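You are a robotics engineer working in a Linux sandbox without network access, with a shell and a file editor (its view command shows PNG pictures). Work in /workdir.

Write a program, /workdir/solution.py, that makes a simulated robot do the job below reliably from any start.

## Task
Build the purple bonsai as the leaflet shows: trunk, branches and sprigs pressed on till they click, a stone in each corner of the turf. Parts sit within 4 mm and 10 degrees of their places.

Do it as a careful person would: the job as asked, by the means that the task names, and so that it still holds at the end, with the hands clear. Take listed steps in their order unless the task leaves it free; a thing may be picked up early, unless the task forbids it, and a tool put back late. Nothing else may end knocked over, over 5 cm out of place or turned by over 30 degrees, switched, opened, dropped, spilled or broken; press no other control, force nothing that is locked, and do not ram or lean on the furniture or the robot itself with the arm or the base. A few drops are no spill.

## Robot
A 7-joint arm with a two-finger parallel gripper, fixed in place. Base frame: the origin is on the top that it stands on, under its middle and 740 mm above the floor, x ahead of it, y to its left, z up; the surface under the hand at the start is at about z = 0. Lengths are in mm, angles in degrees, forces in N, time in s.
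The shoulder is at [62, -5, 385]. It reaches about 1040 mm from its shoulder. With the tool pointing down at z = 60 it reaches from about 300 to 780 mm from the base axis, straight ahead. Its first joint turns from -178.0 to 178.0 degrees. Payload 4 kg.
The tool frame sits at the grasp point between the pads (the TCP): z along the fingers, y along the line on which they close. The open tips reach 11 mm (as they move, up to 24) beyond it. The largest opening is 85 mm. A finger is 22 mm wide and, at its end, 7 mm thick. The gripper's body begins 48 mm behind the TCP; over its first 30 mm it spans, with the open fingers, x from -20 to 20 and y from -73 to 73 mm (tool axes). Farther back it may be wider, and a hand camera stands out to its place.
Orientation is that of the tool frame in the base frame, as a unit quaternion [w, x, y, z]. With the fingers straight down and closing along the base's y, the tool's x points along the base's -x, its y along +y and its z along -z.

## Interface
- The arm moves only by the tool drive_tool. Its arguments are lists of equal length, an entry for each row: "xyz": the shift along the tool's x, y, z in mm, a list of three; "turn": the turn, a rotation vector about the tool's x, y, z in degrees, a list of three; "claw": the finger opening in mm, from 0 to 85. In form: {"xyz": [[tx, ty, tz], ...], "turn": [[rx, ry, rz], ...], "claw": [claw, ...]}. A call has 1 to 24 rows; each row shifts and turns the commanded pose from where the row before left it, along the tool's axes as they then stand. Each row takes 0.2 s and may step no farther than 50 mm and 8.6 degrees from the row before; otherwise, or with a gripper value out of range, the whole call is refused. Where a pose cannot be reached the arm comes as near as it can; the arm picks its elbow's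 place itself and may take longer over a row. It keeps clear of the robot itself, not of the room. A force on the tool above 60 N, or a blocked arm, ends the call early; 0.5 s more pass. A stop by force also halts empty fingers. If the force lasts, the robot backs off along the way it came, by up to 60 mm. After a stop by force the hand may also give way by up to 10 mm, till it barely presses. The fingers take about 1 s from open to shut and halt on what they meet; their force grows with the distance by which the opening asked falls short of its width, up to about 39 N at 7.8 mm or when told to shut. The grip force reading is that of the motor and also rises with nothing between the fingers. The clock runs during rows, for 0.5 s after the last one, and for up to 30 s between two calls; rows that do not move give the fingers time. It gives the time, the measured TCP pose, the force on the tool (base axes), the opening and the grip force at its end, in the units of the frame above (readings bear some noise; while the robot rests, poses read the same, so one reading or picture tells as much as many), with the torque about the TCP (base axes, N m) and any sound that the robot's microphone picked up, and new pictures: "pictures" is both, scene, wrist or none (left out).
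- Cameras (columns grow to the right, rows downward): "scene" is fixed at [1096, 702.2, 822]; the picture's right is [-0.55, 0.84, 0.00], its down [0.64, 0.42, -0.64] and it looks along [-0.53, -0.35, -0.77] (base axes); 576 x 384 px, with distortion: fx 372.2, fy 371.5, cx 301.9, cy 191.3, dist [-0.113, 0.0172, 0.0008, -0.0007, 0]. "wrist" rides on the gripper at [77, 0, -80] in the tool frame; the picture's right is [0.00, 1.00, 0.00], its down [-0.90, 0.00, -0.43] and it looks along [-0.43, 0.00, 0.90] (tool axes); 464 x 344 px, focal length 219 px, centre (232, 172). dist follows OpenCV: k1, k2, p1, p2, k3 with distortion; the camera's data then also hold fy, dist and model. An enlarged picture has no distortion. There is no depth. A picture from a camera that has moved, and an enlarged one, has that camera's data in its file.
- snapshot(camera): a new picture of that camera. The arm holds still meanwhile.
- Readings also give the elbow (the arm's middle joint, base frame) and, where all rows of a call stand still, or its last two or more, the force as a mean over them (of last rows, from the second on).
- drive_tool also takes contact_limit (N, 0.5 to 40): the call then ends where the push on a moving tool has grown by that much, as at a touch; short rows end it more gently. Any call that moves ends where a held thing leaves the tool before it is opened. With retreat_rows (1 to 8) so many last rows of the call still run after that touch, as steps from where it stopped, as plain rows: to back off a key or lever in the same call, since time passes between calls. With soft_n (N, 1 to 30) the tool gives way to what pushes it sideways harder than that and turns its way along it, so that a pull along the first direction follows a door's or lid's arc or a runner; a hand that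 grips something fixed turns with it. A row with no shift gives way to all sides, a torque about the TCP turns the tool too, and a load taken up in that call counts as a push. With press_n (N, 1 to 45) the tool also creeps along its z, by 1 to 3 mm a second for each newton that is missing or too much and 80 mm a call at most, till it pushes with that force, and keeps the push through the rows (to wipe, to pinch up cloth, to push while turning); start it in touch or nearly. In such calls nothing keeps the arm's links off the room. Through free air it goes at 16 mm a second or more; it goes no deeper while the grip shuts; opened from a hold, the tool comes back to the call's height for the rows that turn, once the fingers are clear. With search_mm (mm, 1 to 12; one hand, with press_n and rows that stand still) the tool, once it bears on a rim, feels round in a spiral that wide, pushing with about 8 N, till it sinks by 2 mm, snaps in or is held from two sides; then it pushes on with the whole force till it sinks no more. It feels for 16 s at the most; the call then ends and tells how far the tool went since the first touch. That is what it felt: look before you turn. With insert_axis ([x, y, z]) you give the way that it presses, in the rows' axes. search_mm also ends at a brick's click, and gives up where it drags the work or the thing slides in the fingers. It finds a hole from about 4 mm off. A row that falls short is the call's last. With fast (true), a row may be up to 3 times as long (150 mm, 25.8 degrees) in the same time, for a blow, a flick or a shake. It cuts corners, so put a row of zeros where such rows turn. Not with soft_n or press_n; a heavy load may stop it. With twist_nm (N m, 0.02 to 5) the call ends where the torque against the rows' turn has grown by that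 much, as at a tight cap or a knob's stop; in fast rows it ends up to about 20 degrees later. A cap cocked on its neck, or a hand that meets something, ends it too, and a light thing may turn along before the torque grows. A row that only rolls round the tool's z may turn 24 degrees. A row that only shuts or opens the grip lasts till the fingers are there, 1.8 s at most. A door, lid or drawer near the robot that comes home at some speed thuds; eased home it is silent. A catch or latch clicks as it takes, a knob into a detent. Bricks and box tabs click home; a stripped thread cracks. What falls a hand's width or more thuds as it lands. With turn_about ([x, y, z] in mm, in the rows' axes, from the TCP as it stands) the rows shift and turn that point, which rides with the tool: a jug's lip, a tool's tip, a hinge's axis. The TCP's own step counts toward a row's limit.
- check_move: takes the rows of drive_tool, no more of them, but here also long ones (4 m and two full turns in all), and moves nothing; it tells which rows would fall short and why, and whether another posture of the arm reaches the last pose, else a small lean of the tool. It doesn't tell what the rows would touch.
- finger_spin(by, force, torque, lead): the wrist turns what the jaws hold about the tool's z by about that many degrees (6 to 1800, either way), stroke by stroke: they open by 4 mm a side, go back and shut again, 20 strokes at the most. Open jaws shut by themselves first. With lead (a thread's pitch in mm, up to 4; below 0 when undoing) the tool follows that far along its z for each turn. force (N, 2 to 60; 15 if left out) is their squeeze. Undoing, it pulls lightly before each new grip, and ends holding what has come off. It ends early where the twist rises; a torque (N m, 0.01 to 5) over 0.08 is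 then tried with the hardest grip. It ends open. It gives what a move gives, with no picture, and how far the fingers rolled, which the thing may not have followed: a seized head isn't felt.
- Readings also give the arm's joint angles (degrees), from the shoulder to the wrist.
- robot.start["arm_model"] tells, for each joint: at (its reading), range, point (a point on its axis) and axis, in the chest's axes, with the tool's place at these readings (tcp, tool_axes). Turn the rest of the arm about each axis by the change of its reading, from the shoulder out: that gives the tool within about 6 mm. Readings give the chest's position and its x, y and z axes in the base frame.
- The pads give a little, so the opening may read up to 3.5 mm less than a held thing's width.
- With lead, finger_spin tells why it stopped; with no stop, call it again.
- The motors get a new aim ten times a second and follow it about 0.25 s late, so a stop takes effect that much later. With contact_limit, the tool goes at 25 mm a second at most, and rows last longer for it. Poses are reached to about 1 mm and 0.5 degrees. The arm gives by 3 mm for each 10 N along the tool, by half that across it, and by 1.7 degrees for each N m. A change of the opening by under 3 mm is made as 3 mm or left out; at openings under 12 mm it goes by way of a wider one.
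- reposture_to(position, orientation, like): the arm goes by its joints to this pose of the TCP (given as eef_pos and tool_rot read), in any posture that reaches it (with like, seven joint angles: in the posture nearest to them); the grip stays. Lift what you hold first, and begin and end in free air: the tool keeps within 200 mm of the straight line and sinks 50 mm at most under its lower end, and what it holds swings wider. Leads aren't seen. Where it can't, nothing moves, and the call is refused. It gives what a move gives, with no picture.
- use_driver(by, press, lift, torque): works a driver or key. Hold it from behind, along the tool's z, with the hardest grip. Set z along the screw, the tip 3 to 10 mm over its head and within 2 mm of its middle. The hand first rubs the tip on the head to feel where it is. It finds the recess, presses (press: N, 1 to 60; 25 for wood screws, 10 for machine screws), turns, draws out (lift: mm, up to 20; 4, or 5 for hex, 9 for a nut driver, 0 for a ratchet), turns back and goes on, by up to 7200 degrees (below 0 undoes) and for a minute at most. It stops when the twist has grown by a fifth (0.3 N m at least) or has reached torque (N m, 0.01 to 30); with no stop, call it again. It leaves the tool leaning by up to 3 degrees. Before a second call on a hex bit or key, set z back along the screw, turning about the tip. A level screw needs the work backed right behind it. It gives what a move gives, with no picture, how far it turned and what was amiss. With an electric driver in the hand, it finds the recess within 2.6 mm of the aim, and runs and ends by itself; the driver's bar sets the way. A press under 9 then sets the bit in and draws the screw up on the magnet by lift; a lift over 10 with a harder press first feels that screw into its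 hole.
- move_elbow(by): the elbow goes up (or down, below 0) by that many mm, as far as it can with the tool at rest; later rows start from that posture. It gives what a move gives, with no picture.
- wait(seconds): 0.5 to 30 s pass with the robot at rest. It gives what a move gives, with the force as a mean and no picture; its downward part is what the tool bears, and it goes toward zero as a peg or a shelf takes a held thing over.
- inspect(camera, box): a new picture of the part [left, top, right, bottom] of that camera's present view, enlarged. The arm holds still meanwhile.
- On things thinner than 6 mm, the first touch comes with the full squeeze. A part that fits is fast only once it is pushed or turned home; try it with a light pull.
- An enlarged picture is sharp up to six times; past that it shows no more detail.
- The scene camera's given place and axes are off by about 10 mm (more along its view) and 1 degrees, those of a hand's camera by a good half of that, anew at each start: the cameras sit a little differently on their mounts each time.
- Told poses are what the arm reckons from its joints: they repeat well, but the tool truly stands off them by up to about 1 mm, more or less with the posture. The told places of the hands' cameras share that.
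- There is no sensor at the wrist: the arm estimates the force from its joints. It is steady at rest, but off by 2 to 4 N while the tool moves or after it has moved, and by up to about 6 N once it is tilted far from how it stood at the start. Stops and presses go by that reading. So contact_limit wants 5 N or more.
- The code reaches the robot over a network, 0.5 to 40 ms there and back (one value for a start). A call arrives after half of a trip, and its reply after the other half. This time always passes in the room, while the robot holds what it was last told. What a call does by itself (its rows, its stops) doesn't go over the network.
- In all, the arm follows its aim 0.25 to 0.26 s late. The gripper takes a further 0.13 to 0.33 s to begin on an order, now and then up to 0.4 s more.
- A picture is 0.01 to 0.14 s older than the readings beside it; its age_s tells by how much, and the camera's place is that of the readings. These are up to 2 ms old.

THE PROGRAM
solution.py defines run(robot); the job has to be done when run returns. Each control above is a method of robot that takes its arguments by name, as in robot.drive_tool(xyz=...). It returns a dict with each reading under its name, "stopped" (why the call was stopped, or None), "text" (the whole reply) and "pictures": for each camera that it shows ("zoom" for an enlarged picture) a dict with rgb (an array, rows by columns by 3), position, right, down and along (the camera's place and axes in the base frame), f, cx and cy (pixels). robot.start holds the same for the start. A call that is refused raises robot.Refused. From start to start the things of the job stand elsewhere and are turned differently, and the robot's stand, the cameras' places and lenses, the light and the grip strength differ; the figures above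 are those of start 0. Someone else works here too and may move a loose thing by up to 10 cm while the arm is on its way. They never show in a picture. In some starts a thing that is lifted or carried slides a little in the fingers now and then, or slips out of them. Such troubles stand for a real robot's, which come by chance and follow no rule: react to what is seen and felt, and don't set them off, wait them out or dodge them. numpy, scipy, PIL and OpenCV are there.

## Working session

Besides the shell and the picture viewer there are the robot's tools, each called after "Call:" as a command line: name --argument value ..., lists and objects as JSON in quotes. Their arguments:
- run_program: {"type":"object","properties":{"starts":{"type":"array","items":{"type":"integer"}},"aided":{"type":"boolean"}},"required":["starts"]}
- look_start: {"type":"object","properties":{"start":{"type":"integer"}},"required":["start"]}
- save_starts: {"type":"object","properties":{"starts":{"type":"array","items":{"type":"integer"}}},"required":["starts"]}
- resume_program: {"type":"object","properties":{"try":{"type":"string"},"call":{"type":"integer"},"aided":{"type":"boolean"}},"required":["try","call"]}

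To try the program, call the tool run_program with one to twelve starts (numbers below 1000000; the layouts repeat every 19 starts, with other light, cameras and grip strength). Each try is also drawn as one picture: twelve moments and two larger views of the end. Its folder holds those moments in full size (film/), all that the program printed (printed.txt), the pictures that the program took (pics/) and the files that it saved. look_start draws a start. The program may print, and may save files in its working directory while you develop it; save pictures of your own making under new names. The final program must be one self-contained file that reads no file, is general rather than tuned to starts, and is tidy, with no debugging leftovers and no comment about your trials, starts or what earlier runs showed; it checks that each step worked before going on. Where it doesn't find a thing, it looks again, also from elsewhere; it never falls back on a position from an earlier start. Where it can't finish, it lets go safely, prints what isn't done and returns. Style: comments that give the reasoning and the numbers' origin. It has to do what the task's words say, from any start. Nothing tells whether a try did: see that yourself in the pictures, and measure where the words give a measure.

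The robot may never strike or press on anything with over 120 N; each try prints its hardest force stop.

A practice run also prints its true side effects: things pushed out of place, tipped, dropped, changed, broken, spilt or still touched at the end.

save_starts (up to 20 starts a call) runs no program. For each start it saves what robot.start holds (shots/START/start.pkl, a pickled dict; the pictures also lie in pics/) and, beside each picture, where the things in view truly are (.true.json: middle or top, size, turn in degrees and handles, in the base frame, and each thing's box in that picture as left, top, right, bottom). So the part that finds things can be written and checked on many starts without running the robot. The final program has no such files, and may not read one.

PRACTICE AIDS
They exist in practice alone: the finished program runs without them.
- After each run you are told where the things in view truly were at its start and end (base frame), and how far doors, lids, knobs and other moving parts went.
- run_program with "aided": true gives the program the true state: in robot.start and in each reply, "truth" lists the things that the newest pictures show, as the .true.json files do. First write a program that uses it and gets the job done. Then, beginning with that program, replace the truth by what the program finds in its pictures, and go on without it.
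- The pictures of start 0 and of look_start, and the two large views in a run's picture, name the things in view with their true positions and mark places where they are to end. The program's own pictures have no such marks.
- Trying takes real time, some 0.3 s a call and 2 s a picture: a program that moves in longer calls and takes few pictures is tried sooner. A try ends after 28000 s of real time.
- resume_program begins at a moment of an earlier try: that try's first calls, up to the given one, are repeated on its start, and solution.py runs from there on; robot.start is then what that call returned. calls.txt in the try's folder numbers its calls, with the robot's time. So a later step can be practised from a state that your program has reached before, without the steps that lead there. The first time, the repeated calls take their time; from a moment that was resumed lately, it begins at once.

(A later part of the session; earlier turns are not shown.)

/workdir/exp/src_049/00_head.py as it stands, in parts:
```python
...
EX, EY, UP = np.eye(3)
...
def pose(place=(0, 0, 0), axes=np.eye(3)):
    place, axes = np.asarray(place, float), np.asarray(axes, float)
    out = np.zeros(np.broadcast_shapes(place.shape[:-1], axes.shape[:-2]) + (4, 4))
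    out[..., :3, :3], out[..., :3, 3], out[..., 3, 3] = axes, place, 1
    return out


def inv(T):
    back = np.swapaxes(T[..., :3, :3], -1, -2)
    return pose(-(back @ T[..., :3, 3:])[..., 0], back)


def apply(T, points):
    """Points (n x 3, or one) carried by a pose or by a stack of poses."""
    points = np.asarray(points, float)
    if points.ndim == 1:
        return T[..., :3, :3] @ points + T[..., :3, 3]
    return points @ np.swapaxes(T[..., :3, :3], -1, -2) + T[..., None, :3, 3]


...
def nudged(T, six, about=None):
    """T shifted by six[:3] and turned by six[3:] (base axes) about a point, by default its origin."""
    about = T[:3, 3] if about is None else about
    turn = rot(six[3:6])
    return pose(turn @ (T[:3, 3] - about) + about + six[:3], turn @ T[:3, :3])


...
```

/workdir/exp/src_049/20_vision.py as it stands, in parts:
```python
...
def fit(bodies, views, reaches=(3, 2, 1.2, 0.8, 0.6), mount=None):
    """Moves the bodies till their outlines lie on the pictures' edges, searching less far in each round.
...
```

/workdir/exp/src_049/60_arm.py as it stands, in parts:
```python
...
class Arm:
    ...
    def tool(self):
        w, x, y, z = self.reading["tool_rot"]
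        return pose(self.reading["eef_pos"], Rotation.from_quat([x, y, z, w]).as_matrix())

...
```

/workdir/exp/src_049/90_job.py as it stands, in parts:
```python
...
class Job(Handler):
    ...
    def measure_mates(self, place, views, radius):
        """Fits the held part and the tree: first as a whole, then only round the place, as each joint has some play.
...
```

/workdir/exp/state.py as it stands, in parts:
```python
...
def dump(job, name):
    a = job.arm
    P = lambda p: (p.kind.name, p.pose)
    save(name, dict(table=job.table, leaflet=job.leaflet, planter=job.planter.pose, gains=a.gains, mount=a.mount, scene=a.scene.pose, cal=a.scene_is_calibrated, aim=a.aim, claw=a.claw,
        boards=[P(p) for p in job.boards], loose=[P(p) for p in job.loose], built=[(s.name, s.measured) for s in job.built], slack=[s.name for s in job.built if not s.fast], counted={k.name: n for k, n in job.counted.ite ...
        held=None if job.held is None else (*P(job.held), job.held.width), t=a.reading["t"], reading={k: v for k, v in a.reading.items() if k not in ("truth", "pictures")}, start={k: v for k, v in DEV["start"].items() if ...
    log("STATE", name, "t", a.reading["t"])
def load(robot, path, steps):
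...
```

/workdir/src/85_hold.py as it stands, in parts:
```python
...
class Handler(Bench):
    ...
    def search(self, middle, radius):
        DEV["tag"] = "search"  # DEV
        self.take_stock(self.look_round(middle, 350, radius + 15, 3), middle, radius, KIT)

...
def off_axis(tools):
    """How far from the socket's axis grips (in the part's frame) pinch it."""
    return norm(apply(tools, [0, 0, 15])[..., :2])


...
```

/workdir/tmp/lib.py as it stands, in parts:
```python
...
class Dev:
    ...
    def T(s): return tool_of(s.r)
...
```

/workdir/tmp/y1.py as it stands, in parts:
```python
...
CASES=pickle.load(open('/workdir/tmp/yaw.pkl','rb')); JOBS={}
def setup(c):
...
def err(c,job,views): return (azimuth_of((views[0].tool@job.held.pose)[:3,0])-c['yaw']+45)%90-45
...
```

```bash
cd /workdir && cat src/40_parts*
```

```text
PIN_LENGTH, PEG_LENGTH = 11.5, 13.0
ALL_ROUND = np.arange(0, 360, 15.0)


def drum_balls(x, y, low, high, radius):
    """Balls (x, y, z, radius) that fill an upright cylinder, for collision checks."""
    r = min(radius, (high - low) / 2, max(0.42 * radius, 4.0))
    levels = np.linspace(low + r, high - r, int((high - low - 2 * r) / r) + 2)
    count = int(np.ceil(2 * np.pi * (radius - r) / r)) if radius - r > 2 else 0
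    if count == 0:
        return np.array([[x, y, z, radius] for z in np.clip(levels, low + radius / 2, high - radius / 2)])
    middles = np.vstack([ring([x, y, z], radius - r, count) for z in levels] + [[x, y, low + r], [x, y, high - r]])
    return np.column_stack([middles, np.full(len(middles), r)])


def chain_balls(chain, spacing=4.0):
    chain = np.asarray(chain, float)
    along = np.r_[0, np.cumsum(norm(np.diff(chain[:, :3], axis=0)))]
    at = np.linspace(0, along[-1], int(along[-1] / spacing) + 2)
    return np.column_stack([np.interp(at, along, column) for column in chain.T])


def loop_balls(corners, radius, spacing):
    return chain_balls([(*corner, radius) for corner in (*corners, corners[0])], spacing)


def placed_balls(T, balls):
    return np.column_stack([apply(T, balls[:, :3]), balls[:, 3]])


def grips_on(middle, axis, width, cost, depths=(6, 13)):
    """Ways to pinch a cylinder: the closing line turned round its axis, the fingers leant about that line (at 0
    they point against the axis), their tips so deep past the middle. A slanting pad reaches deeper with its corner,
    so its tip may stay short. Rows of (tool pose, width, cost)."""
    axis = unit(axis)
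    first = frame_zy(-axis, EY if abs(axis[1]) < 0.9 else EX)
    grips = []
    for lean in np.arange(-120, 121, 15.0):  # no hand gets at a part's place from below
        across, along = abs(np.sin(np.radians(lean))), abs(np.cos(np.radians(lean)))
        for depth in depths:
            least = depth == min(depths)
            depth -= 9 * along * least * (across > 0.6)
            grips += [(pose(middle, rot(axis * turn) @ first @ rot([0, lean, 0])) @ pose([0, 0, depth - tip_depth(width)]),
                       width, cost + 0.4 * least) for turn in ALL_ROUND]
    return grips


def presses_on(top, width, turns, leans):
    """Ways to set the fingertips' lowest edge on a level face, with what stands on it (so wide) between them."""
    return [(pose(top, rot(turn * UP) @ rot(180 * EX) @ rot(lean * EY)) @ pose([11 * np.sign(lean), 0, -tip_depth(width)]),
             width, abs(lean) / 15) for turn in turns for lean in leans]


def columns(rows):
    return dict(zip(("tool", "width", "cost"), map(np.array, zip(*rows))))


class Kind:
    """A sort of part: its look, its bulk, and how to hold it. The `firm` grips serve to put it in its place, the
    `presses` to push it home from above. The `holds` (x, y, z, radius) are where it can be pinched anyhow, to lay
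    it down another way."""

    def __init__(self, name, shape, balls, firm=(), holds=(), presses=(), spare=12, pins=(), core=None, collars=()):
        self.name, self.shape, self.balls, self.spare, self.pins = name, shape, np.vstack(balls), spare, pins
        self.firm, self.presses, self.holds = columns(firm), columns(presses), np.array(holds, float)
        self.core, self.collars = core, dict(collars)
        self.middle = (self.balls[:, :3].min(0) + self.balls[:, :3].max(0)) / 2
        self.reach = np.max(norm(self.balls[:, :3] - self.middle) + self.balls[:, 3])

    @cached_property
    def grips(self):
        return self.pinches(*self.firm.values())

    def pinches(self, tools, widths, costs):
        """Those grips that really pinch the part, and whose hand clears it when coming in `spare` mm wider."""
        # Limbs are bent and knotty: the pads meet whatever stands out most between them.
        x, y, z = apply(inv(tools), self.balls[:, :3]).transpose(2, 0, 1)
        tip = tip_depth(widths)[:, None]
        aside = np.hypot(np.maximum(np.abs(x) - 11, 0), np.maximum(np.abs(z - tip + 19) - 19, 0))
        between_pads = (aside < self.balls[:, 3]) & (np.abs(y) < widths[:, None] / 2 + 8)
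        bulge = np.sqrt(np.maximum(self.balls[:, 3] ** 2 - aside ** 2, 0))
        high, low = np.where(between_pads, y + bulge, -99).max(1), np.where(between_pads, y - bulge, 99).min(1)
        knotty = high - low - widths
        tools = tools @ pose(np.outer((high + low) / 2 * (knotty > 1), EY))
        free = knotty < (9 if self is STONE else 6)
        widths = widths + 3 * np.ceil(np.maximum(knotty - 1, 0) / 3)
        for width in np.unique(widths[free]):
            rows = free & (widths == width)
            gaps = [gap_to_balls(tools[rows], width, self.balls, slice(2, None), most=5) + 1]
            gaps += [gap_to_balls(tools[rows] @ pose([0, 0, -back]), width + self.spare, self.balls, most=5)
                     for back in (0, 15, 30, 50)]
            free[rows] = np.min(gaps, 0) > 2.5
        return dict(tool=tools[free], width=widths[free], cost=(costs + 0.2 * np.maximum(knotty, 0))[free])

    @cached_property
    def rests(self):
        """The poses in which it lies on a level top at z = 0, its middle over the origin. They are the faces of its
        hull that have the centre of mass well inside. A sprig lies on its crown's side."""
        if self is STONE:
            return np.eye(4)[None]
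        if self is SPRIG:
            return pose([-30, 0, 21.5], rot(90 * EY) @ axis_turns(UP, np.array([0, 35, 145, 180, 215, 325])))
        corners = np.vstack([corners for _, corners in self.shape.pieces(np.array([1e4, 0, 0]))])
        centre = np.average(self.balls[:, :3], 0, self.balls[:, 3] ** 2)
        faces_down = []
        for plane in ConvexHull(corners).equations:
            T = pose(axes=frame_zy(-plane[:3], unit([0.31, 0.83, 0.47])).T)
            points = apply(T, corners - centre)
            feet = points[points[:, 2] < points[:, 2].min() + 0.5, :2]
            inside = -ConvexHull(feet, qhull_options="QJ").equations[:, 2].max() if len(feet) > 3 else 0
            if inside > 7 and -points[:, 2].min() < 42:  # with less it rolls off the socket's round edge
                faces_down.append((inside, shifted(T, np.r_[-apply(T, self.middle)[:2], -apply(T, corners)[:, 2].min()])))
        rests = []
        for _, T in sorted(faces_down, key=lambda face: -face[0]):
            if all(angle_between(T[2, :3], other[2, :3]) > 20 for other in rests):
                rests.append(T)
        return np.array(rests)

    def on_table(self, axes):
        """The pose with these axes in which it touches a level top at z = 0, its middle over the origin."""
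        balls = placed_balls(pose(axes=axes), self.balls)
        return pose(-np.r_[(axes @ self.middle)[:2], np.min(balls[:, 2] - balls[:, 3])], axes)

    @cached_property
    def on_edge(self):
        """A branch that lies upside down is 130 degrees from lying on its side, more than the hand can turn it over
        a table. Let go in these poses, on the end of a side twig, it tips the rest of the way by itself."""
        ups = np.vstack([heading(np.array([-105, 105]), elevation) for elevation in (0, 15, 30)])
        return np.array([self.on_table(frame_zy(up, EX).T) for up in ups])

    @cached_property
    def propped(self):
        """On a bare top a branch rolls over. With its main limb on a board's edge it stands on its socket, leaning by
        under 10 degrees. This is that pose, with the origin under the point that bears on the board."""
        for lean in np.arange(0, 15, 0.25):
            T = nudged(np.eye(4), [0, 0, 0, 0, lean, 0], 10.4 * EX)
            x, y, z, radius = min(placed_balls(T, chain_balls(self.shape.limbs[0])), key=lambda ball: ball[2] - ball[3])
            if z - radius < BOARD_TOP:
                return shifted(T, [-x, -y, 0])


def twig_solids(x, y, z):
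    """A twig's end: a black cup with its top at z, and the green pin on it."""
    return [("green", drum(x, y, z, z + PIN_LENGTH, 2.35, count=16)), ("black", drum(x, y, z - 7.8, z, 4.35, 5.75, 16))]


def twig_balls(x, y, z):
    return np.vstack([chain_balls([(x, y, z, 2.4), (x, y, z + PIN_LENGTH - 2, 2.4)], 3), [x, y, z - 3.5, 6]])


def limb_holds(limbs):
    return [(*ball[:3], round(ball[3])) for limb in limbs for ball in chain_balls(limb, 9)[1:] if ball[3] > 3]


def branch_kind(name, colour, limbs, pins):
    """Held by its socket, a branch takes the press straight along the peg. Held by its main limb, it can only be set
    on the peg, and best with the socket near by and on the hand camera's side."""
    solids = [(colour, drum(0, 0, 0, 10.2, 10.37)), ("black", drum(0, 0, 10.2, 25, 10.15))]
    balls = [drum_balls(0, 0, 0, 25, 10.3)] + [chain_balls(limb) for limb in limbs] + [twig_balls(*pin) for pin in pins]
    holds = limb_holds(limbs) + [(0, 0, z, 10.5) for z in (6, 10, 14, 18)] + [(x, y, z - 3, 5.5) for x, y, z in pins]
    firm = grips_on([0, 0, 15], UP, 21, 0)
    for before, ball, after in zip(*(np.array(limbs[0])[k:] for k in range(3))):
        if 15 < ball[0] < 62:
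            firm += [(tool, width, cost + 2.0 * (tool[0, 0] > 0))
                     for tool, width, cost in grips_on(ball[:3], (after - before)[:3], 12, 2.5 + ball[0] / 30, (8,))]
    return Kind(name, Shape(solids + [s for pin in pins for s in twig_solids(*pin)], limbs), balls, firm, holds,
                presses_on([2, 0, 25], 13, (0, 180), np.arange(-18, 19, 3)), pins=pins, collars={colour: (0, 0, 5)})


# The tops of the trunk's collars, with the heading of the branch that goes on each; and its own pin.
STUBS = {"red": ((-40, 0, 62), 180), "yellow": ((42, 0, 82), 0), "blue": ((-2, 42, 102), 90)}
TRUNK_TIP = (0, -12, 166)


def trunk_kind():
    """It is held by its upper stem, as the planter's rim leaves no room at its foot. Held by a collar, it can only
    be set on its peg: a push so far off the axis would jam it."""
    solids = [("black", drum(0, 0, 0, 39, 15.5))] + twig_solids(*TRUNK_TIP)
    balls = [drum_balls(0, 0, 0, 39, 15.5), twig_balls(*TRUNK_TIP)] + [chain_balls(limb) for limb in TRUNK_LIMBS]
    holds = limb_holds(TRUNK_LIMBS) + [(0, 0, z, 15.5) for z in (8, 16, 24, 32)] + [(*(TRUNK_TIP - 3 * UP), 5.5)]
    stem = np.array(TRUNK_LIMBS[0])
    firm = [grip for k in (7, 10, 11) for grip in grips_on(stem[k, :3], stem[k + 1, :3] - stem[k - 1, :3], round(2 * stem[k, 3]), 0)]
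    for colour, ((x, y, z), _) in STUBS.items():
        solids += [(colour, drum(x, y, z - 7.9, z, 10.45)), ("black", drum(x, y, z - 12.9, z - 7.9, 7.5, 10.05)),
                   ("hidden", block((x - 4.3, x + 4.3), (y - 4.3, y + 4.3), (z, z + PEG_LENGTH)))]  # mirrors its surroundings
        balls += [drum_balls(x, y, z - 10, z, 10.45), drum_balls(x, y, z, z + PEG_LENGTH, 5)]
        holds += 2 * [(x, y, z - 4, 10.5)] + [(x, y, z + 6, 4.5)]
        firm += grips_on([x, y, z - 4], UP, 21, 2.5, depths=(7, 12))
    return Kind("trunk", Shape(solids, TRUNK_LIMBS), balls, firm, holds, presses_on(TRUNK_TIP, 5, ALL_ROUND, (-15, 0, 15)),
                pins=[TRUNK_TIP], collars={colour: top - 4 * UP for colour, (top, _) in STUBS.items()})


CROWN = np.array([0, 0, 43.0])  # the middle of a sprig's crown, which is 42 mm thick and 36 mm long


def sprig_shape(squeeze=1.0, bush=1.0):
    """The smooth stem is what can be measured; the ragged crown only hides it. A grip flattens the stem too (along y)."""
    crown = [ring(CROWN + bush * z * UP, bush * radius, 16) for z, radius in ((-22, 12), (-15, 22), (0, 26), (15, 21), (22, 9))]
    return Shape([("lilac", drum(0, 0, 0, 22, 5.9) * [1, squeeze, 1]), ("hidden", drum(0, 0, 21, 28, 6.5, count=12)),
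                  ("leaves", np.vstack(crown))])


def sprig_kind():
    # Only a stem that leans toward the hand camera is seen past the crown.
    firm = [(tool, width, cost + 2.0 * np.clip(1 + tool[2, 0] / 0.4, 0, 1) + 1.0 * (tool[2, 2] > 0.1))
            for tool, width, cost in grips_on(CROWN, UP, 42, 0, depths=(8, 14))]
    return Kind("sprig", sprig_shape(), [drum_balls(0, 0, 24, 60, 21.5), drum_balls(0, 0, 0, 26, 6)], firm,
                [(0, 0, 35, 21), (*CROWN, 21), (0, 0, 51, 21), (0, 0, 8, 6)],
                presses_on([0, 0, 60], 0, ALL_ROUND, (-40, -20, 0, 20, 40)), spare=14)


def stone_kind():
    balls = [[x, y, 10, 10] for x in (-7, 0, 7) for y in (-3.3, 3.3)]
    # From above, as tilted pads would roll it. Across, it is widest 14 mm up, so the fingertips may stay above its
    # middle and clear the rim in a corner of the turf. Along, it is widest in the middle and squirts out of such a grip.
    firm = [(pose([0, 0, 10], rot(turn * UP) @ rot(180 * EX) @ rot(lean * EY)) @ pose([0, 0, depth - abs(lean) / 15 - tip_depth(width)]),
             width, cost + abs(lean) / 30)
            for turns, width, depth, cost in (((0, 180), 27, 2, 0), ((0, 180), 27, -1, 4), ((90, 270), 35, 3.5, 1))
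            for turn in turns for lean in (-30, -15, 0, 15, 30)]
    return Kind("stone", Shape([("stone", STONE_CORNERS)]), [balls], firm, [(0, 0, 10, 13.5)], spare=9)


def rounded(a, b, radius, z):
    """The outline of a level rectangle with half sides a and b and round corners."""
    return np.vstack([[sx * (a - radius), sy * (b - radius), z] + radius * heading(np.arange(0, 91, 15.0) + 90 * quarter)
                      for quarter, (sx, sy) in enumerate([(1, 1), (-1, 1), (-1, -1), (1, -1)])])


# The planter's origin is the middle of its foot; its label faces -y, and the peg stands 10 mm left of the middle.
TURF, RIM = 56.0, 73.7
TRUNK_SEAT = pose([-10, 0, 64.6])
STONE_PLACES = [pose([x, y, TURF]) for x in (-74, 74) for y in (-34, 34)]


def planter_kind():
    lip = np.vstack([rounded(113, 68.1, 12.6, RIM), rounded(114.7, 69.8, 14.3, RIM - 1.7), rounded(114.7, 69.8, 14.3, 58.4)])
    pot = np.vstack([rounded(108, 63, 14, 58.4), rounded(100, 55, 14, 0)])
    shape = Shape([("white", lip), ("hidden", pot), ("grey", drum(-10, 0, 64.4, 64.6, 19.2))])
    walls = [loop_balls(rounded(110.4, 65.4, 10, RIM - 4.5), 4.6, 5), loop_balls(rounded(108.5, 63.5, 10, 60), 6.3, 8)]
    return Kind("planter", shape, walls + [drum_balls(-10, 0, 52, 64.6, 19.2), drum_balls(-10, 0, 64, 82, 7.5)],
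                core=block((-108, 108), (-63, 63), (0, TURF - 1)))


def board_kind(name, a, b, pegs, radius):
    """A board 14 mm thick with half sides a and b, and pegs 13 mm high. Its edges are faint, hence 2 mm more bulk."""
    core = block((-a, a), (-b, b), (0, BOARD_TOP))
    balls = [loop_balls(block((5 - a, a - 5), (5 - b, b - 5), [7])[[0, 1, 3, 2]], 7, 6)]
    balls += [[[x, y, z, radius] for z in (17, 23)] for x, y in pegs]
    return Kind(name, Shape([]), balls, pins=[(x, y, BOARD_TOP + 4) for x, y in pegs], core=core)


BOARD_TOP = 14.0
BOARDS = [board_kind("sprig board", 100, 135, block((-75, 0, 75), (-112.5, -37.5, 37.5, 112.5), [0])[:, :2], 4),
          board_kind("branch board", 115, 150, [(-76, 85), (65, 75), (30, -6), (-33, -121)], 8)]


PLANTER, STONE, TRUNK, SPRIG = planter_kind(), stone_kind(), trunk_kind(), sprig_kind()
BRANCHES = {
    "red": branch_kind("long branch", "red", LONG_LIMBS, [(100, 0, 44), (57, 34, 56), (52, -34, 62)]),
    "yellow": branch_kind("short branch", "yellow", SHORT_LIMBS, [(84, 0, 42), (40, -34, 54), (42, 34, 60)]),
    "blue": branch_kind("forked branch", "blue", FORKED_LIMBS, [(72, 0, 44), (26, 31, 58), (30, -31, 62)])}


class Part(Body):
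    def __init__(self, kind, at, play=(4, 4, 4, 6, 6, 6)):
        super().__init__(kind.shape, at, play, pivot=kind.middle)
        self.kind, self.views = kind, []
        self.tried, self.failures = [], 0  # the grips that have failed on it, and how often it has as a whole

    @property
    def on_peg(self):
        """Whether it stands upright on a board."""
        return self.kind is not STONE and self.pose[2, 2] > 0.99 and abs(self.pose[2, 3] - BOARD_TOP) < 5

    @property
    def middle(self):
        return apply(self.pose, self.kind.middle)

    def is_at(self, other):
        """Whether two finds of a kind must be one and the same thing. A sprig's stem may have been mistaken."""
        heart = CROWN if self.kind is SPRIG else self.kind.middle
        return norm(apply(self.pose - other.pose, heart)) < 25

    @property
    def balls(self):
        return placed_balls(self.pose, self.kind.balls)
```

```bash
cd /workdir && ls runs | sed 's/_start.*//' | uniq -c | tr '\n' ';' ; echo; ls runs/037_start70; grep -n -A22 "===== short branch" runs/037_start70/printed.txt | cut -c1-230 | head -50; cat tmp/sy.py | head -40
```

```text
      1 002;      1 004;      1 005;      4 006;      1 007;      3 008;      1 009;      7 010;      1 011;      1 012;      1 013;      1 014;      1 015;      1 016;      1 017;      1 018;      1 019;      1 020;      1 021;      1 022;      4 023;      3 024;      4 025;      1 026;      1 027;      1 028;      1 029;      4 030;      6 031;      6 032;      6 033;      6 034;      1 035;      1 036;      6 037;      6 038;      6 039;      2 040;      1 041;      1 042;      2 043;      4 044;      2 045;      4 046;      1 047;      1 048;      4 049;      3 050;      1 051;      1 052;      3 053;      1 054;      1 055;      1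 056;      1 057;      1 058;      2 059;      4 060;
bench.pkl
calls.txt
done0.pkl
done1.pkl
done10.pkl
done11.pkl
done12.pkl
done13.pkl
done14.pkl
done15.pkl
done16.pkl
done17.pkl
done2.pkl
done3.pkl
done4.pkl
done5.pkl
done6.pkl
done7.pkl
done8.pkl
done9.pkl
film
film.png
held0.pkl
held1.pkl
held10.pkl
held11.pkl
held12.pkl
held13.pkl
held14.pkl
held15.pkl
held16.pkl
held2.pkl
held3.pkl
held4.pkl
held5.pkl
held6.pkl
held7.pkl
held8.pkl
held9.pkl
lineup101.pkl
lineup130.pkl
lineup145.pkl
lineup156.pkl
lineup164.pkl
lineup172.pkl
lineup180.pkl
lineup188.pkl
lineup196.pkl
lineup24.pkl
lineup300.pkl
lineup308.pkl
lineup316.pkl
lineup35.pkl
lineup45.pkl
lineup55.pkl
lineup65.pkl
lineup85.pkl
log.txt
pics
printed.txt
set5.pkl
solution.py
trouble0.pkl
trouble1.pkl
trouble2.pkl
trouble3.pkl
trouble4.pkl
trouble5.pkl
trouble6.pkl
trouble7.pkl
trouble8.pkl
trouble9.pkl
views.pkl
# stone yaw: estimated vs true along the pipeline
import glob,re,sys
import numpy as np
rows=[]
for R in sorted(sum((glob.glob(f'/workdir/runs/{a}_*') for a in sys.argv[1:]),[])):
    L=open(R+'/log.txt').read().splitlines(); step=''; out=''; pl=None
    for i,l in enumerate(L):
        m=re.search(r' planter \[[^\]]*\] (\S+) match',l)
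        if m: pl=float(m.group(1))
        if '=====' in l:
            if 'stone' in step: print(R[-11:],step[-7:],out)
            step=l; out=''
        if 'stone' not in step: continue
        m=re.search(r'truth \[[^\]]*\] (\S+) (\S+) err (\[[^\]]*\]) az (\S+) tilt (\S+)',l)
        if m:
            w=lambda a:(a+90)%180-90
            tag=L[i-1].split()[1]; 
            out+=' %s:%+.0f'%(tag[:3],w(float(m.group(4))-float(m.group(1))))
            if tag in('line','check'): out+='(true%+.0f)'%w(float(m.group(1))-pl)
        m=re.search(r'stone left at (\[[^\]]*\]) (\S+)',l)
        if m: out+=' left z%s way%s'%(m.group(1).strip('[]').split()[-1],m.group(2))
```

```bash
cd /workdir && grep -A26 "===== long branch" runs/037_start70/log.txt | cut -c1-220 | head -30; grep -A26 "===== short branch" runs/037_start70/log.txt | cut -c1-220 | tail -14; tail -20 tmp/x3.py | cut -c1-200
```

```text
 508 ===== long branch
 508 ranks [9.7]
 508 route 2 miss 0.0 [ 25.  57.  -0.  67.  32.  28. 130.] False
 509 reposture_to {} -> t637 [739.8, 260.6, 250.3] F[-2.3, 0.0, 0.9] w12.7 
 509    dq [-1.  0. -3. -0.  3.  1. -1.] dt 2.1 [ 38.  35.  -2.  82.  28.  64. 121.] [ 27.  48.  -2.  72.  32.  37. 133.]
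 510 reposture_to {} -> t638 [791.3, 257.8, 177.0] F[-1.4, 1.1, 1.9] w12.7 
 510    dq [-1.  0. -2. -0.  3.  1. -2.] dt 1.2 [ 26.  48.  -4.  72.  34.  38. 132.] [ 25.  57.  -0.  67.  32.  28. 130.]
 511 wait {'seconds': 0.5} -> t639 [790.8, 258.0, 177.2] F[-1.8, 1.4, 1.7] w12.7 
 511 picture 91 locate f315
 511 route 1 miss 0.0 [  8.  57.   0.  74. 125. -28. 135.] False
 512 reposture_to {} -> t642 [872.4, 242.2, 230.4] F[0.3, 0.0, 0.0] w12.7 
 512    dq [-0.  0. -1. -0. -2.  1.  2.] dt 3.2 [ 24.  58.  -2.  67.  36.  29. 128.] [ 16.  57.  -1.  70.  80.   0. 131.]
 514 reposture_to {} -> t645 [782.1, 217.8, 167.4] F[1.4, -0.6, -0.5] w12.7 
 514    dq [ 0. -0.  0.  0. -0. -0. -0.] dt 2.8 [ 16.  57.  -2.  70.  78.   1. 134.] [  8.  57.   0.  74. 125. -28. 135.]
 514 wait {'seconds': 0.5} -> t646 [782.2, 217.9, 167.2] F[1.4, -0.6, -0.6] w12.7 
 515 picture 92 locate f316
 515 long branch [(np.float64(1.78), np.float64(0.83), array([848., 257.,  50.])), (np.float64(1.78), np.float64(0.82), array([848., 257.,  50.])), (np.float64(1.18), np.float64(0.38), array([844., 255.,  53.])), (np.flo
 515 stock [('long ', 848, 257, 50, 2)] 13
 515 located match 0.83 471
 515    truth [847.0, 257.0, 50.0] 175.0 2 err [ 0.7 -0.6 -0.5] az -5 tilt 2
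 515 pick 56 seat 41 both 10 best 9.2
 517 detour 5.8 69 59
 519 drive_tool {} -> t650 [782.2, 217.9, 167.3] F[1.5, -0.5, -0.5] w32.9 joints allow a turn about the tool's z of: [320.0, -70.0]
 519 route 1 miss 0.0 [ 29.  74.  25.  35. 160. -63. 158.] False
 520 reposture_to {} -> t652 [785.3, 255.6, 130.6] F[-1.0, -1.3, 0.3] w32.9 
 520    dq [-0.  0. -0. -0.  1. -0. -0.] dt 1.6 [  8.  57.   0.  74. 124. -28. 135.] [ 18.  65.  13.  54. 142. -45. 147.]
 521 reposture_to {} -> t654 [779.1, 264.1, 115.2] F[-1.0, -0.2, 1.5] w32.9 
 674 reposture_to {} -> t822 [107.5, 397.9, 289.2] F[-2.1, 0.4, 2.3] w30.0 
 674    dq [ 0. -0.  1.  0. -0.  0.  1.] dt 2.4 [  65.   47.  -36.   73. -154. -100.   -2.] [  74.   47.  -34.   76. -152.  -99.  -36.]
 675 reposture_to {} -> t825 [59.1, 391.8, 281.5] F[-1.8, 1.1, 3.0] w30.0 
 675    dq [ 0. -0.  1.  0. -1.  0.  1.] dt 2.4 [  75.   47.  -34.   76. -152.  -99.  -36.] [  84.   47.  -34.   78. -149.  -99.  -71.]
 676 wait {'seconds': 0.5} -> t826 [59.1, 391.8, 281.6] F[-1.8, 1.0, 3.0] w30.0 
 676 picture 107 near f219
 676 route 1 miss 0.0 [   7.   22.    0.  112.  -22.   72. -116.] False
 678 reposture_to {} -> t828 [276.1, 537.0, 269.1] F[-2.8, 0.9, 0.7] w30.0 
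 678    dq [ 0. -0.  1.  0. -1.  0.  1.] dt 2.5 [  84.   47.  -33.   79. -150.  -99.  -70.] [  68.   42.  -27.   85. -124.  -65.  -79.]
 679 reposture_to {} -> t831 [441.7, 591.0, 330.8] F[-0.5, -0.8, -1.4] w30.0 
 679    dq [ 0. -0.  0.  0. -0.  0. -0.] dt 2.4 [  69.   42.  -26.   85. -125.  -64.  -79.] [ 53.  37. -20.  92. -99. -31. -89.]
 681 reposture_to {} -> t833 [495.6, 536.1, 346.1] F[0.3, -1.8, -1.3] w30.0 
 681    dq [-1.  0. -2.  0. -3. -1.  4.] dt 2.4 [ 53.  37. -19.  92. -99. -30. -89.] [ 38.  32. -13.  99. -73.   3. -98.]
 682 reposture_to {} -> t836 [449.9, 370.2, 299.6] F[0.4, -1.8, -0.2] w30.0 
from dev import *
ims=[]
for n in (7,8,10,15,16,18,1019,20):
    S=pickle.load(open(f'shots/{n}/start.pkl','rb')); ims.append(S['pictures']['wrist']['rgb'])
im=np.vstack([np.hstack(ims[:4]),np.hstack(ims[4:])])
cv2.imwrite('tmp/a.png',cv2.resize(im[...,::-1],None,fx=.6,fy=.6,interpolation=cv2.INTER_AREA))
S=pickle.load(open('shots/37/start.pkl','rb')); print({k:v for k,v in S['pictures']['wrist'].items() if k not in('rgb','position','right','down','along')})
```

```bash
cd /workdir && cat > tmp/y2.py <<'E'
# final turn of trunk and branches in the planter's frame, by the way they were pressed
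import glob,re,sys,numpy as np
rows={}
for R in sorted(glob.glob('/workdir/runs/03[0-9]_*')+glob.glob('/workdir/runs/040_*')):
    try: L=open(R+'/log.txt').read().splitlines()
    except: continue
    step=None; above=False; trunk=None; grip=''
    for i,l in enumerate(L):
        m=re.search(r'===== (.*)',l)
        if m: step=m.group(1); above=False
        if step is None or 'stone' in step or 'sprig' in step: continue
        if ' presses ' in l: above=True
        m=re.search(r' grip \d+ cost \S+ width (\S+) z in part (\[[^\]]*\]) at (\[[^\]]*\])',l)
        if m: grip=m.group(1)+' '+m.group(2)+m.group(3)
        m=re.search(r' check (\[[^\]]*\]) (\[[^\]]*\]) match (\S+) (\S+)',l)
        if m:
            r=np.array(m.group(2).strip('[]').replace(',',' ').split(),float)
            rows[R,step]=(above,r[2],float(m.group(3)),grip)
for name in ('trunk','long branch','short branch','forked branch'):
    for ab in (False,True):
        v=np.array([x[1] for k,x in rows.items() if k[1]==name and x[0]==ab])
        if len(v): print(name,'above' if ab else 'direct',len(v),'mean %.2f sd %.2f'%(v.mean(),v.std()),np.sort(v).round(1)[[0,1,-2,-1]] if len(v)>3 else v)
for k,x in rows.items():
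    if abs(x[1]-0.5*(k[1]=='trunk'))>1.4: print(k[0][-12:],k[1],x)
E
python tmp/y2.py
```

```text
trunk direct 3 mean 0.67 sd 0.34 [0.8 0.2 1. ]
trunk above 36 mean 0.12 sd 0.64 [-2.2 -0.8  1.2  1.3]
long branch direct 27 mean -0.25 sd 0.47 [-1.2 -0.8  0.4  1.4]
long branch above 13 mean -0.62 sd 0.49 [-1.5 -1.2  0.1  0.3]
short branch direct 30 mean 0.27 sd 0.82 [-1.  -0.8  2.   2.7]
short branch above 9 mean -0.02 sd 0.57 [-0.6 -0.5  0.8  1.2]
forked branch direct 34 mean -0.06 sd 0.57 [-1.7 -1.6  0.7  0.8]
forked branch above 5 mean -0.72 sd 0.81 [-2.2 -0.6 -0.5  0.3]
s/030_start0 forked branch (True, np.float64(-2.2), 0.6, '21.0 [ 0.3  0.  -1. ][-4.8  0.  32.8]')
s/030_start2 forked branch (False, np.float64(-1.5), 0.58, '21.0 [ 0.3  0.  -1. ][-4.8  0.  32.8]')
/031_start27 short branch (False, np.float64(1.5), 0.58, '21.0 [ 0.  0. -1.][ 0.   0.  33.4]')
/031_start33 short branch (False, np.float64(1.9), 0.58, '21.0 [ 0.  0. -1.][ 0.   0.  33.4]')
/032_start29 short branch (False, np.float64(2.0), 0.72, '21.0 [ 0.  0. -1.][ 0.   0.  33.4]')
/033_start48 long branch (True, np.float64(-1.5), 0.58, '15.0 [-0.  -0.3 -1. ][17.8  4.6 52. ]')
/033_start48 forked branch (False, np.float64(-1.6), 0.55, '21.0 [ 0.3  0.  -1. ][-4.8  0.  32.8]')
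/037_start67 forked branch (False, np.float64(-1.7), 0.64, '21.0 [ 0.3  0.  -1. ][-4.8  0.  32.8]')
/037_start70 short branch (False, np.float64(2.7), 0.74, '21.0 [ 0.  0. -1.][ 0.   0.  33.4]')
040_start120 trunk (True, np.float64(-2.2), 0.54, '21.0 [-0.4 -0.6 -0.7][50.4 14.5 94.8]')
```

```bash
cd /workdir && cat > tmp/y3.py <<'E'
import sys; sys.path[:0]=['/workdir','/workdir/tmp']
from y1 import *
out=[]
for c in CASES:
    job,step,L,views=setup(c); e0=err(c,job,views)
    t,_=job.measure_mates(L['place'],views,60); e=err(c,job,views)
    H=dev.DEV['H']; C=np.linalg.inv(H); up=views[0].tool[:3,:3].T@UP
    a=np.zeros(len(H)); a[3:6]=up; a[11]=-1
    out.append((c['name'],round(float(off_axis(inv(job.held.pose))),0),job.held.pose[:3,0].round(1).tolist(),round(e0,1),round(e,1),round(float(np.sqrt(a@C@a)),2),job.held.seen_in.tolist(),round(job.held.match,2),c['run']))
pickle.dump(out,open('/workdir/tmp/y3.pkl','wb'))
E
python tmp/y3.py; python - <<'E'
import pickle,numpy as np
o=pickle.load(open('/workdir/tmp/y3.pkl','rb'))
for name in ('trunk','long branch','short branch','forked branch'):
    for tag,f in (('socket, limb to camera',lambda x:x[1]<16.5 and x[2][0]>0.5),('socket, limb away',lambda x:x[1]<16.5 and x[2][0]<-0.5),('socket, limb aside',lambda x:x[1]<16.5 and abs(x[2][0])<=0.5),('far',lambda x:x[1]>=16.5)):
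        v=[x for x in o if x[0]==name and f(x)]
        if v:
            e=np.array([x[4] for x in v]); print(name,tag,len(v),'err mean %.2f sd %.2f'%(e.mean(),e.std()),'formal sd %.2f'%np.mean([x[5] for x in v]),'seen',np.mean([x[6] for x in v],0).round())
v=sorted([x for x in o if x[1]<16.5 and x[0]!='trunk'],key=lambda x:-x[5])
print(' '.join('%.2f:%.1f'%(x[5],x[4]) for x in v))
E
```

```text
trunk socket, limb aside 1 err mean 1.80 sd 0.00 formal sd 0.44 seen [186.  95.]
trunk far 37 err mean 0.56 sd 1.13 formal sd 0.47 seen [176. 100.]
long branch socket, limb to camera 21 err mean 0.28 sd 0.44 formal sd 0.34 seen [260.  94.]
long branch socket, limb away 5 err mean 0.04 sd 0.24 formal sd 0.35 seen [ 83. 121.]
long branch far 13 err mean -0.48 sd 1.16 formal sd 0.29 seen [ 76. 148.]
short branch socket, limb to camera 16 err mean 0.14 sd 0.40 formal sd 0.31 seen [280.  39.]
short branch socket, limb away 14 err mean -0.34 sd 1.28 formal sd 0.74 seen [45. 41.]
short branch far 7 err mean -0.23 sd 0.88 formal sd 0.24 seen [118. 105.]
forked branch socket, limb to camera 15 err mean -0.39 sd 0.39 formal sd 0.25 seen [240.  52.]
forked branch socket, limb away 19 err mean 0.33 sd 1.07 formal sd 0.33 seen [60. 60.]
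forked branch far 3 err mean 0.47 sd 0.39 formal sd 0.19 seen [189. 140.]
1.13:0.3 1.13:1.1 1.12:0.7 1.08:-4.0 0.99:0.3 0.90:0.3 0.75:-0.8 0.68:-1.5 0.63:0.2 0.62:-1.8 0.54:0.2 0.52:0.5 0.51:0.5 0.49:-0.6 0.47:1.5 0.46:0.3 0.42:0.4 0.42:0.5 0.41:-0.2 0.41:0.3 0.40:0.1 0.40:0.7 0.40:2.1 0.40:0.6 0.40:-0.1 0.39:-0.6 0.39:-0.2 0.39:-0.3 0.38:0.8 0.38:0.3 0.37:2.1 0.37:2.9 0.36:-0.2 0.36:-0.3 0.36:-0.6 0.35:0.9 0.34:0.2 0.34:1.0 0.34:-0.5 0.33:0.3 0.32:0.5 0.32:-0.2 0.32:0.2 0.32:0.4 0.32:0.4 0.32:0.5 0.31:0.2 0.31:0.1 0.31:0.2 0.30:0.2 0.30:0.7 0.29:-0.9 0.29:0.4 0.29:-0.5 0.29:0.2 0.29:0.5 0.29:0.4 0.28:-0.3 0.28:0.7 0.28:0.7 0.27:0.0 0.27:-0.2 0.27:0.2 0.27:0.3 0.27:0.1 0.26:0.2 0.26:-0.2 0.26:-0.7 0.26:-0.5 0.26:-0.9 0.26:-0.1 0.26:-0.3 0.26:0.3 0.26:-0.4 0.25:-0.7 0.25:-0.3 0.25:0.3 0.24:-0.9 0.23:-0.9 0.23:-0.1 0.22:-0.5 0.22:-0.8 0.21:0.8 0.21:-0.5 0.21:0.3 0.20:-0.5 0.19:-0.2 0.19:-0.7 0.18:-0.4 0.18:-0.6
```

```bash
cd /workdir && grep -n -A48 "^def hold_play" src/72_find_parts.py; grep -n -A45 "^def find_in_hand" src/72_find_parts.py | head -70; grep -n "click" runs/060_start154/calls.txt | cut -c1-200 | head -6
```

```text
227:def hold_play(kind):
228-    """How far from where it was pinched a part is mostly found. A crown rolls, a stone's flat sides keep it level."""
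229-    return np.array({SPRIG: [2, 0.8, 2, 3, 5, 3], STONE: [1, 0.8, 1, 1.5, 2, 5]}.get(kind, [1.2, 0.8, 1.2, 3, 5, 3]), float)
230-
231-
232-def presence(part, views):
233-    """From -1 to 1, how well the views show a part where it is thought to be."""
234-    if part.kind is STONE:
235-        twin = Part(STONE, part.pose, (1, 1, 0.5, 1, 1, 3))
236-        fit([twin], views)
237-        return 2 * twin.match - 0.6
238-    if part.kind is SPRIG:
239-        return np.mean([crown_votes(view, apply(part.pose, CROWN)[None])[0] for view in views])
240-    points = apply(part.pose, probes_of(part.kind)[0][1])
241-    return np.mean([open_mean(view, view.probe("black", points, 6), points) for view in views])
242-
243-
244-def swung_poses(held, view, pinch):
245-    """Pinched by a twig or a collar, a black part may swing round by 40 degrees. These poses suit its colours best."""
246-    six = np.random.default_rng(0).normal(size=(3000, 6)) * [2, 1, 2, 15, 25, 15]
247-    pivot, turns = apply(inv(held.pose), pinch), rot(six[:, 3:]) @ held.pose[:3, :3]
248-
249-    def rate(T):
250-        return black_score(held.kind, view.tool @ T, [view], 4) - 0.03 * norm((apply(T, pivot) - pinch) * [1, 3, 1])
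251-
252-    poses = climb(pose(pinch + six[:, :3] - turns @ pivot, turns), rate, np.array([2, 1, 2, 4, 4, 4]), pivot,
253-                  seeds=60, rounds=5, tries=30)[0]
254-    return distinct(poses, 8, 6, 10)
255-
256-
257-def find_in_hand(held, view, opening):
258-    """The pads centre a part, but it may roll between them, turn or slide. If it is not found near where it is
259-    thought to be, fits start from farther and farther off."""
260-    kind, play, pinch = held.kind, hold_play(held.kind), np.array([0, 0, tip_depth(opening) - 9])
261-    if kind is SPRIG:
262-        held.shape = sprig_shape(min(opening / 40, 1))
263-        held.pose = pose(held.pose[:3, 3], frame_zy(held.pose[:3, 2], EY))
264-        pinch = apply(held.pose, CROWN)
265-    if kind is STONE and opening < 29:  # it has turned its narrow side to the pads
266-        across = held.pose[:3, 1] * np.sign(held.pose[1, 1])
267-        held.pose = nudged(held.pose, np.r_[0, -held.middle[1], 0, np.degrees(np.cross(across, EY))], held.middle)
268-    random, trials = np.random.default_rng(0), []
269-    for count, scatter in ((1, 0), (8, 1), (20, 2)):
270-        nudges = scatter * random.normal(size=(count, 6)) * play * [1.5, 0.4, 1.5, 1.7, 1.7, 1.7]
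271-        starts = [nudged(held.pose, six, pinch) for six in nudges]
272-        if scatter == 1 and kind in BLACK_KINDS:
273-            starts += swung_poses(held, view, pinch)
274-        for start in starts:
275-            trial = Body(held.shape, start, max(1, scatter) * play, True, apply(inv(start), pinch))
257:def find_in_hand(held, view, opening):
258-    """The pads centre a part, but it may roll between them, turn or slide. If it is not found near where it is
259-    thought to be, fits start from farther and farther off."""
260-    kind, play, pinch = held.kind, hold_play(held.kind), np.array([0, 0, tip_depth(opening) - 9])
261-    if kind is SPRIG:
262-        held.shape = sprig_shape(min(opening / 40, 1))
263-        held.pose = pose(held.pose[:3, 3], frame_zy(held.pose[:3, 2], EY))
264-        pinch = apply(held.pose, CROWN)
265-    if kind is STONE and opening < 29:  # it has turned its narrow side to the pads
266-        across = held.pose[:3, 1] * np.sign(held.pose[1, 1])
267-        held.pose = nudged(held.pose, np.r_[0, -held.middle[1], 0, np.degrees(np.cross(across, EY))], held.middle)
268-    random, trials = np.random.default_rng(0), []
269-    for count, scatter in ((1, 0), (8, 1), (20, 2)):
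270-        nudges = scatter * random.normal(size=(count, 6)) * play * [1.5, 0.4, 1.5, 1.7, 1.7, 1.7]
271-        starts = [nudged(held.pose, six, pinch) for six in nudges]
272-        if scatter == 1 and kind in BLACK_KINDS:
273-            starts += swung_poses(held, view, pinch)
274-        for start in starts:
275-            trial = Body(held.shape, start, max(1, scatter) * play, True, apply(inv(start), pinch))
276-            fit([trial], [view], (6, 5, 4, 3, 2, 1.2, 0.8, 0.6))
277-            moved = np.r_[apply(trial.pose @ inv(held.pose), pinch) - pinch, rotvec(trial.pose[:3, :3] @ held.pose[:3, :3].T)] / play
278-            filled = view.probe("stem", apply(trial.placed(view), STEM_PROBES)).mean() if kind is SPRIG else 1  # or it lies on leaves
279-            trials.append((trial.match * min(trial.seen / 14, 1) - 0.015 * norm(moved) - 2 * max(0.3 - filled, 0), trial))
280-        score, best = max(trials, key=lambda trial: trial[0])
281-        if score > (0.65 if kind is SPRIG else 0.5):
282-            break
283-    log("   in hand tries", len(trials), "score %.2f" % score)  # DEV
284-    if score > 0.25:
285-        held.pose, held.pivot = best.pose, best.pivot
286-    held.match, held.seen = best.match, best.seen
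287-    return score > 0.25
288-
289-
290-def find_stem(scene, held, eye):
291-    """Slides the end of a held sprig's stem along the line of sight from another eye, till its outline parts stem
292-    colour from the rest in the scene camera's picture. Returns that shift, or None. Nothing counts as hidden here,
293-    as the rough shape of the hand would often cover a stem that does show."""
294-    view, at = copy(scene), held.placed(scene)
295-    view.screens, view.masks = [], {}
296-    o = outline(view, [Body(Shape([("lilac", held.shape.solids[0][1])]), at)], 2)
297-    if o is None:
298-        return None
299-    low, sight = apply(inv(at), o["point"])[:, 2] < 9, unit(at[:3, 3] - eye)
300-    along, aside = block(np.arange(-12, 12.1, 0.4), (-1.2, 0, 1.2), [0]).T[:2]
301-    shifts = np.outer(along, sight) + np.outer(aside, unit(np.cross(sight, at[:3, 3] - view.pose[:3, 3])))
302-    pixels, depth = view.project(o["point"][low] + shifts[:, None])
```

```bash
cd /workdir && cat > tmp/y4.py <<'E'
import sys; sys.path[:0]=['/workdir','/workdir/tmp']
from y1 import *
half=int(sys.argv[1]); out=[]
for c in CASES[half::2]:
    job,step,L,views=setup(c); held=job.held
    target,_=job.measure_mates(L['place'],views,60); e=err(c,job,views); m0=held.match
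    res=[(m0,held.seen,e)]
    if m0<0.6:
        base,tp=held.pose,target.pose; up=views[0].tool[:3,:3].T@UP
        for turn in (-5,-2.5,2.5,5):
            held.pose=nudged(base,np.r_[0,0,0,turn*up],apply(base,held.pivot)); target.pose=tp
            fit([held,target],views,(4,3,2,1.2,0.8,0.6))
            res.append((held.match,held.seen,err(c,job,views)))
    out.append((c['run'],c['name'],float(off_axis(inv(held.pose))),res))
pickle.dump(out,open('/workdir/tmp/y4_%d.pkl'%half,'wb'))
E
(python tmp/y4.py 0 & python tmp/y4.py 1; wait); python - <<'E'
import pickle,numpy as np
o=sum((pickle.load(open('/workdir/tmp/y4_%d.pkl'%k,'rb')) for k in (0,1)),[])
a=np.array([(x[3][0][2],max(x[3])[2]) for x in o]); print(a.std(0),(abs(a)>1.6).sum(0), sum(len(x[3])>1 for x in o))
for x in o:
    if abs(x[3][0][2])>1.4 or abs(max(x[3])[2])>1.4: print(x[0],x[1],'%.0f'%x[2],' '.join('%.2f:%.1f'%(r[0],r[2]) for r in x[3]))
E
```

```text
[0.98631972 0.9824298 ] [11 11] 52
032_start28 trunk 46 0.42:1.5 0.44:-0.7 0.53:-0.1 0.33:4.1 0.21:6.0
032_start29 short branch 1 0.45:-1.8 0.38:-6.4 0.38:-3.3 0.43:-0.2 0.43:0.1
032_start35 short branch 29 0.53:-2.2 0.46:-3.5 0.49:-3.1 0.41:-1.5 0.38:0.3
034_start49 trunk 41 0.33:0.1 0.18:-3.9 0.38:-0.3 0.53:1.8 0.25:3.7
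034_start52 forked branch 1 0.72:1.5
037_start61 long branch 25 0.48:-3.8 0.46:-6.7 0.47:-4.3 0.68:-0.9 0.78:-0.1
037_start67 forked branch 1 0.78:2.9
038_start89 forked branch 1 0.53:-0.6 0.43:-5.3 0.65:-2.0 0.58:-0.5 0.52:3.4
030_start2 forked branch 2 0.61:2.1
031_start27 trunk 5 0.48:1.8 0.47:1.3 0.48:1.7 0.46:1.9 0.34:4.1
031_start27 short branch 1 0.56:0.3 0.51:-4.8 0.59:-1.5 0.59:0.4 0.48:4.9
031_start33 trunk 39 0.42:3.0 0.29:0.2 0.41:1.6 0.43:4.1 0.41:4.7
031_start33 short branch 3 0.73:-1.5
032_start28 trunk 45 0.33:6.0 0.22:1.1 0.29:4.3 0.29:8.3 0.22:11.7
033_start48 forked branch 3 0.63:2.1
034_start51 long branch 25 0.44:-1.9 0.45:-4.1 0.45:-2.4 0.83:1.1 0.83:1.1
037_start70 short branch 1 0.63:-4.0
```

```bash
cd /workdir && cat > tmp/y4.py <<'E'
import sys,time; sys.path[:0]=['/workdir','/workdir/tmp']
from y1 import *
half=int(sys.argv[1]); out=[]
for c in CASES[half::2]:
    job,step,L,views=setup(c); held=job.held
    target,_=job.measure_mates(L['place'],views,60); e=err(c,job,views); m0=held.match
    res=[(m0,held.seen,e)]; t0=time.time()
    if m0<0.55:
        base,tp=held.pose,target.pose; up=views[0].tool[:3,:3].T@UP
        for six in np.random.default_rng(0).normal(size=(14,6))*[1,0.5,1,3,3,3]:
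            held.pose=nudged(base,six,apply(base,held.pivot)); target.pose=tp
            fit([held,target],views,(6,4,3,2,1.2,0.8,0.6))
            res.append((held.match,held.seen,err(c,job,views)))
    out.append((c['run'],c['name'],float(off_axis(inv(held.pose))),res,time.time()-t0))
pickle.dump(out,open('/workdir/tmp/y4_%d.pkl'%half,'wb'))
E
(python tmp/y4.py 0 & python tmp/y4.py 1; wait); python - <<'E'
import pickle,numpy as np
o=sum((pickle.load(open('/workdir/tmp/y4_%d.pkl'%k,'rb')) for k in (0,1)),[])
a=np.array([(x[3][0][2],max(x[3])[2]) for x in o]); print(a.std(0),(abs(a)>1.6).sum(0), sum(len(x[3])>1 for x in o), max(x[4] for x in o))
for x in o:
    if len(x[3])>1: print(x[0],x[1],'%.0f'%x[2],' '.join('%.2f:%.1f'%(r[0],r[2]) for r in x[3][:1]+sorted(x[3])[::-1][:4]))
E
```

```text
[0.98631972 0.86082834] [11 10] 28 3.2875874042510986
030_start2 trunk 38 0.49:0.7 0.49:0.8 0.49:0.8 0.49:0.7 0.46:0.9
030_start5 trunk 41 0.49:-0.3 0.49:-0.3 0.48:-0.8 0.48:-0.6 0.45:-0.2
032_start28 trunk 46 0.42:1.5 0.53:0.3 0.53:0.1 0.44:1.1 0.42:1.5
032_start29 trunk 44 0.38:-0.2 0.41:0.7 0.40:-0.2 0.40:-0.1 0.39:0.8
032_start29 short branch 1 0.45:-1.8 0.53:-1.6 0.52:-1.4 0.51:-2.0 0.50:-0.3
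032_start31 trunk 38 0.53:0.8 0.55:0.8 0.54:0.9 0.54:0.8 0.53:0.9
032_start35 trunk 37 0.50:0.3 0.50:0.3 0.48:0.0 0.48:0.6 0.45:0.5
032_start35 short branch 29 0.53:-2.2 0.53:-2.2 0.53:-2.4 0.52:-2.2 0.52:-2.0
032_start36 trunk 45 0.46:0.0 0.47:0.1 0.47:-0.3 0.46:0.0 0.46:0.4
033_start48 trunk 45 0.41:0.8 0.41:0.8 0.40:0.4 0.37:1.1 0.37:1.5
033_start54 trunk 39 0.48:-0.1 0.48:-0.1 0.47:0.8 0.46:-0.2 0.45:0.1
034_start37 trunk 43 0.43:1.0 0.46:1.0 0.45:1.3 0.45:1.2 0.44:0.7
034_start49 trunk 41 0.33:0.1 0.59:0.8 0.57:1.1 0.57:0.7 0.56:0.9
034_start51 trunk 40 0.50:0.7 0.50:0.7 0.49:0.3 0.49:0.6 0.49:0.2
037_start53 trunk 40 0.54:0.4 0.54:0.5 0.54:0.5 0.54:0.4 0.53:0.5
037_start61 long branch 25 0.48:-3.8 0.71:-0.5 0.68:-0.8 0.68:-0.9 0.58:-0.4
038_start89 forked branch 1 0.53:-0.6 0.66:-2.2 0.65:-1.9 0.63:-1.8 0.61:-1.7
031_start27 trunk 5 0.48:1.8 0.48:1.8 0.47:1.7 0.46:1.7 0.46:1.5
031_start33 trunk 38 0.42:3.0 0.48:2.2 0.43:3.2 0.43:3.6 0.42:3.0
032_start28 trunk 46 0.33:6.0 0.45:0.9 0.36:2.9 0.33:6.0 0.32:6.8
032_start35 long branch 2 0.53:0.3 0.56:0.0 0.55:0.3 0.55:0.8 0.54:0.5
032_start35 forked branch 2 0.47:0.4 0.56:-4.2 0.52:-2.7 0.50:0.3 0.48:1.7
034_start51 long branch 26 0.44:-1.9 0.84:1.1 0.81:1.0 0.76:1.4 0.68:1.5
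037_start67 trunk 41 0.52:0.9 0.54:0.9 0.53:1.0 0.52:0.8 0.52:0.9
037_start73 trunk 38 0.51:-0.1 0.54:-0.7 0.51:-0.1 0.50:-0.3 0.47:-0.1
038_start62 trunk 46 0.49:-1.0 0.50:-0.0 0.49:-1.0 0.49:-1.4 0.43:-2.6
038_start72 trunk 38 0.54:0.1 0.54:0.1 0.52:0.4 0.52:0.1 0.52:0.5
038_start78 trunk 39 0.47:0.3 0.48:-0.0 0.48:-0.0 0.47:0.3 0.46:0.2
```

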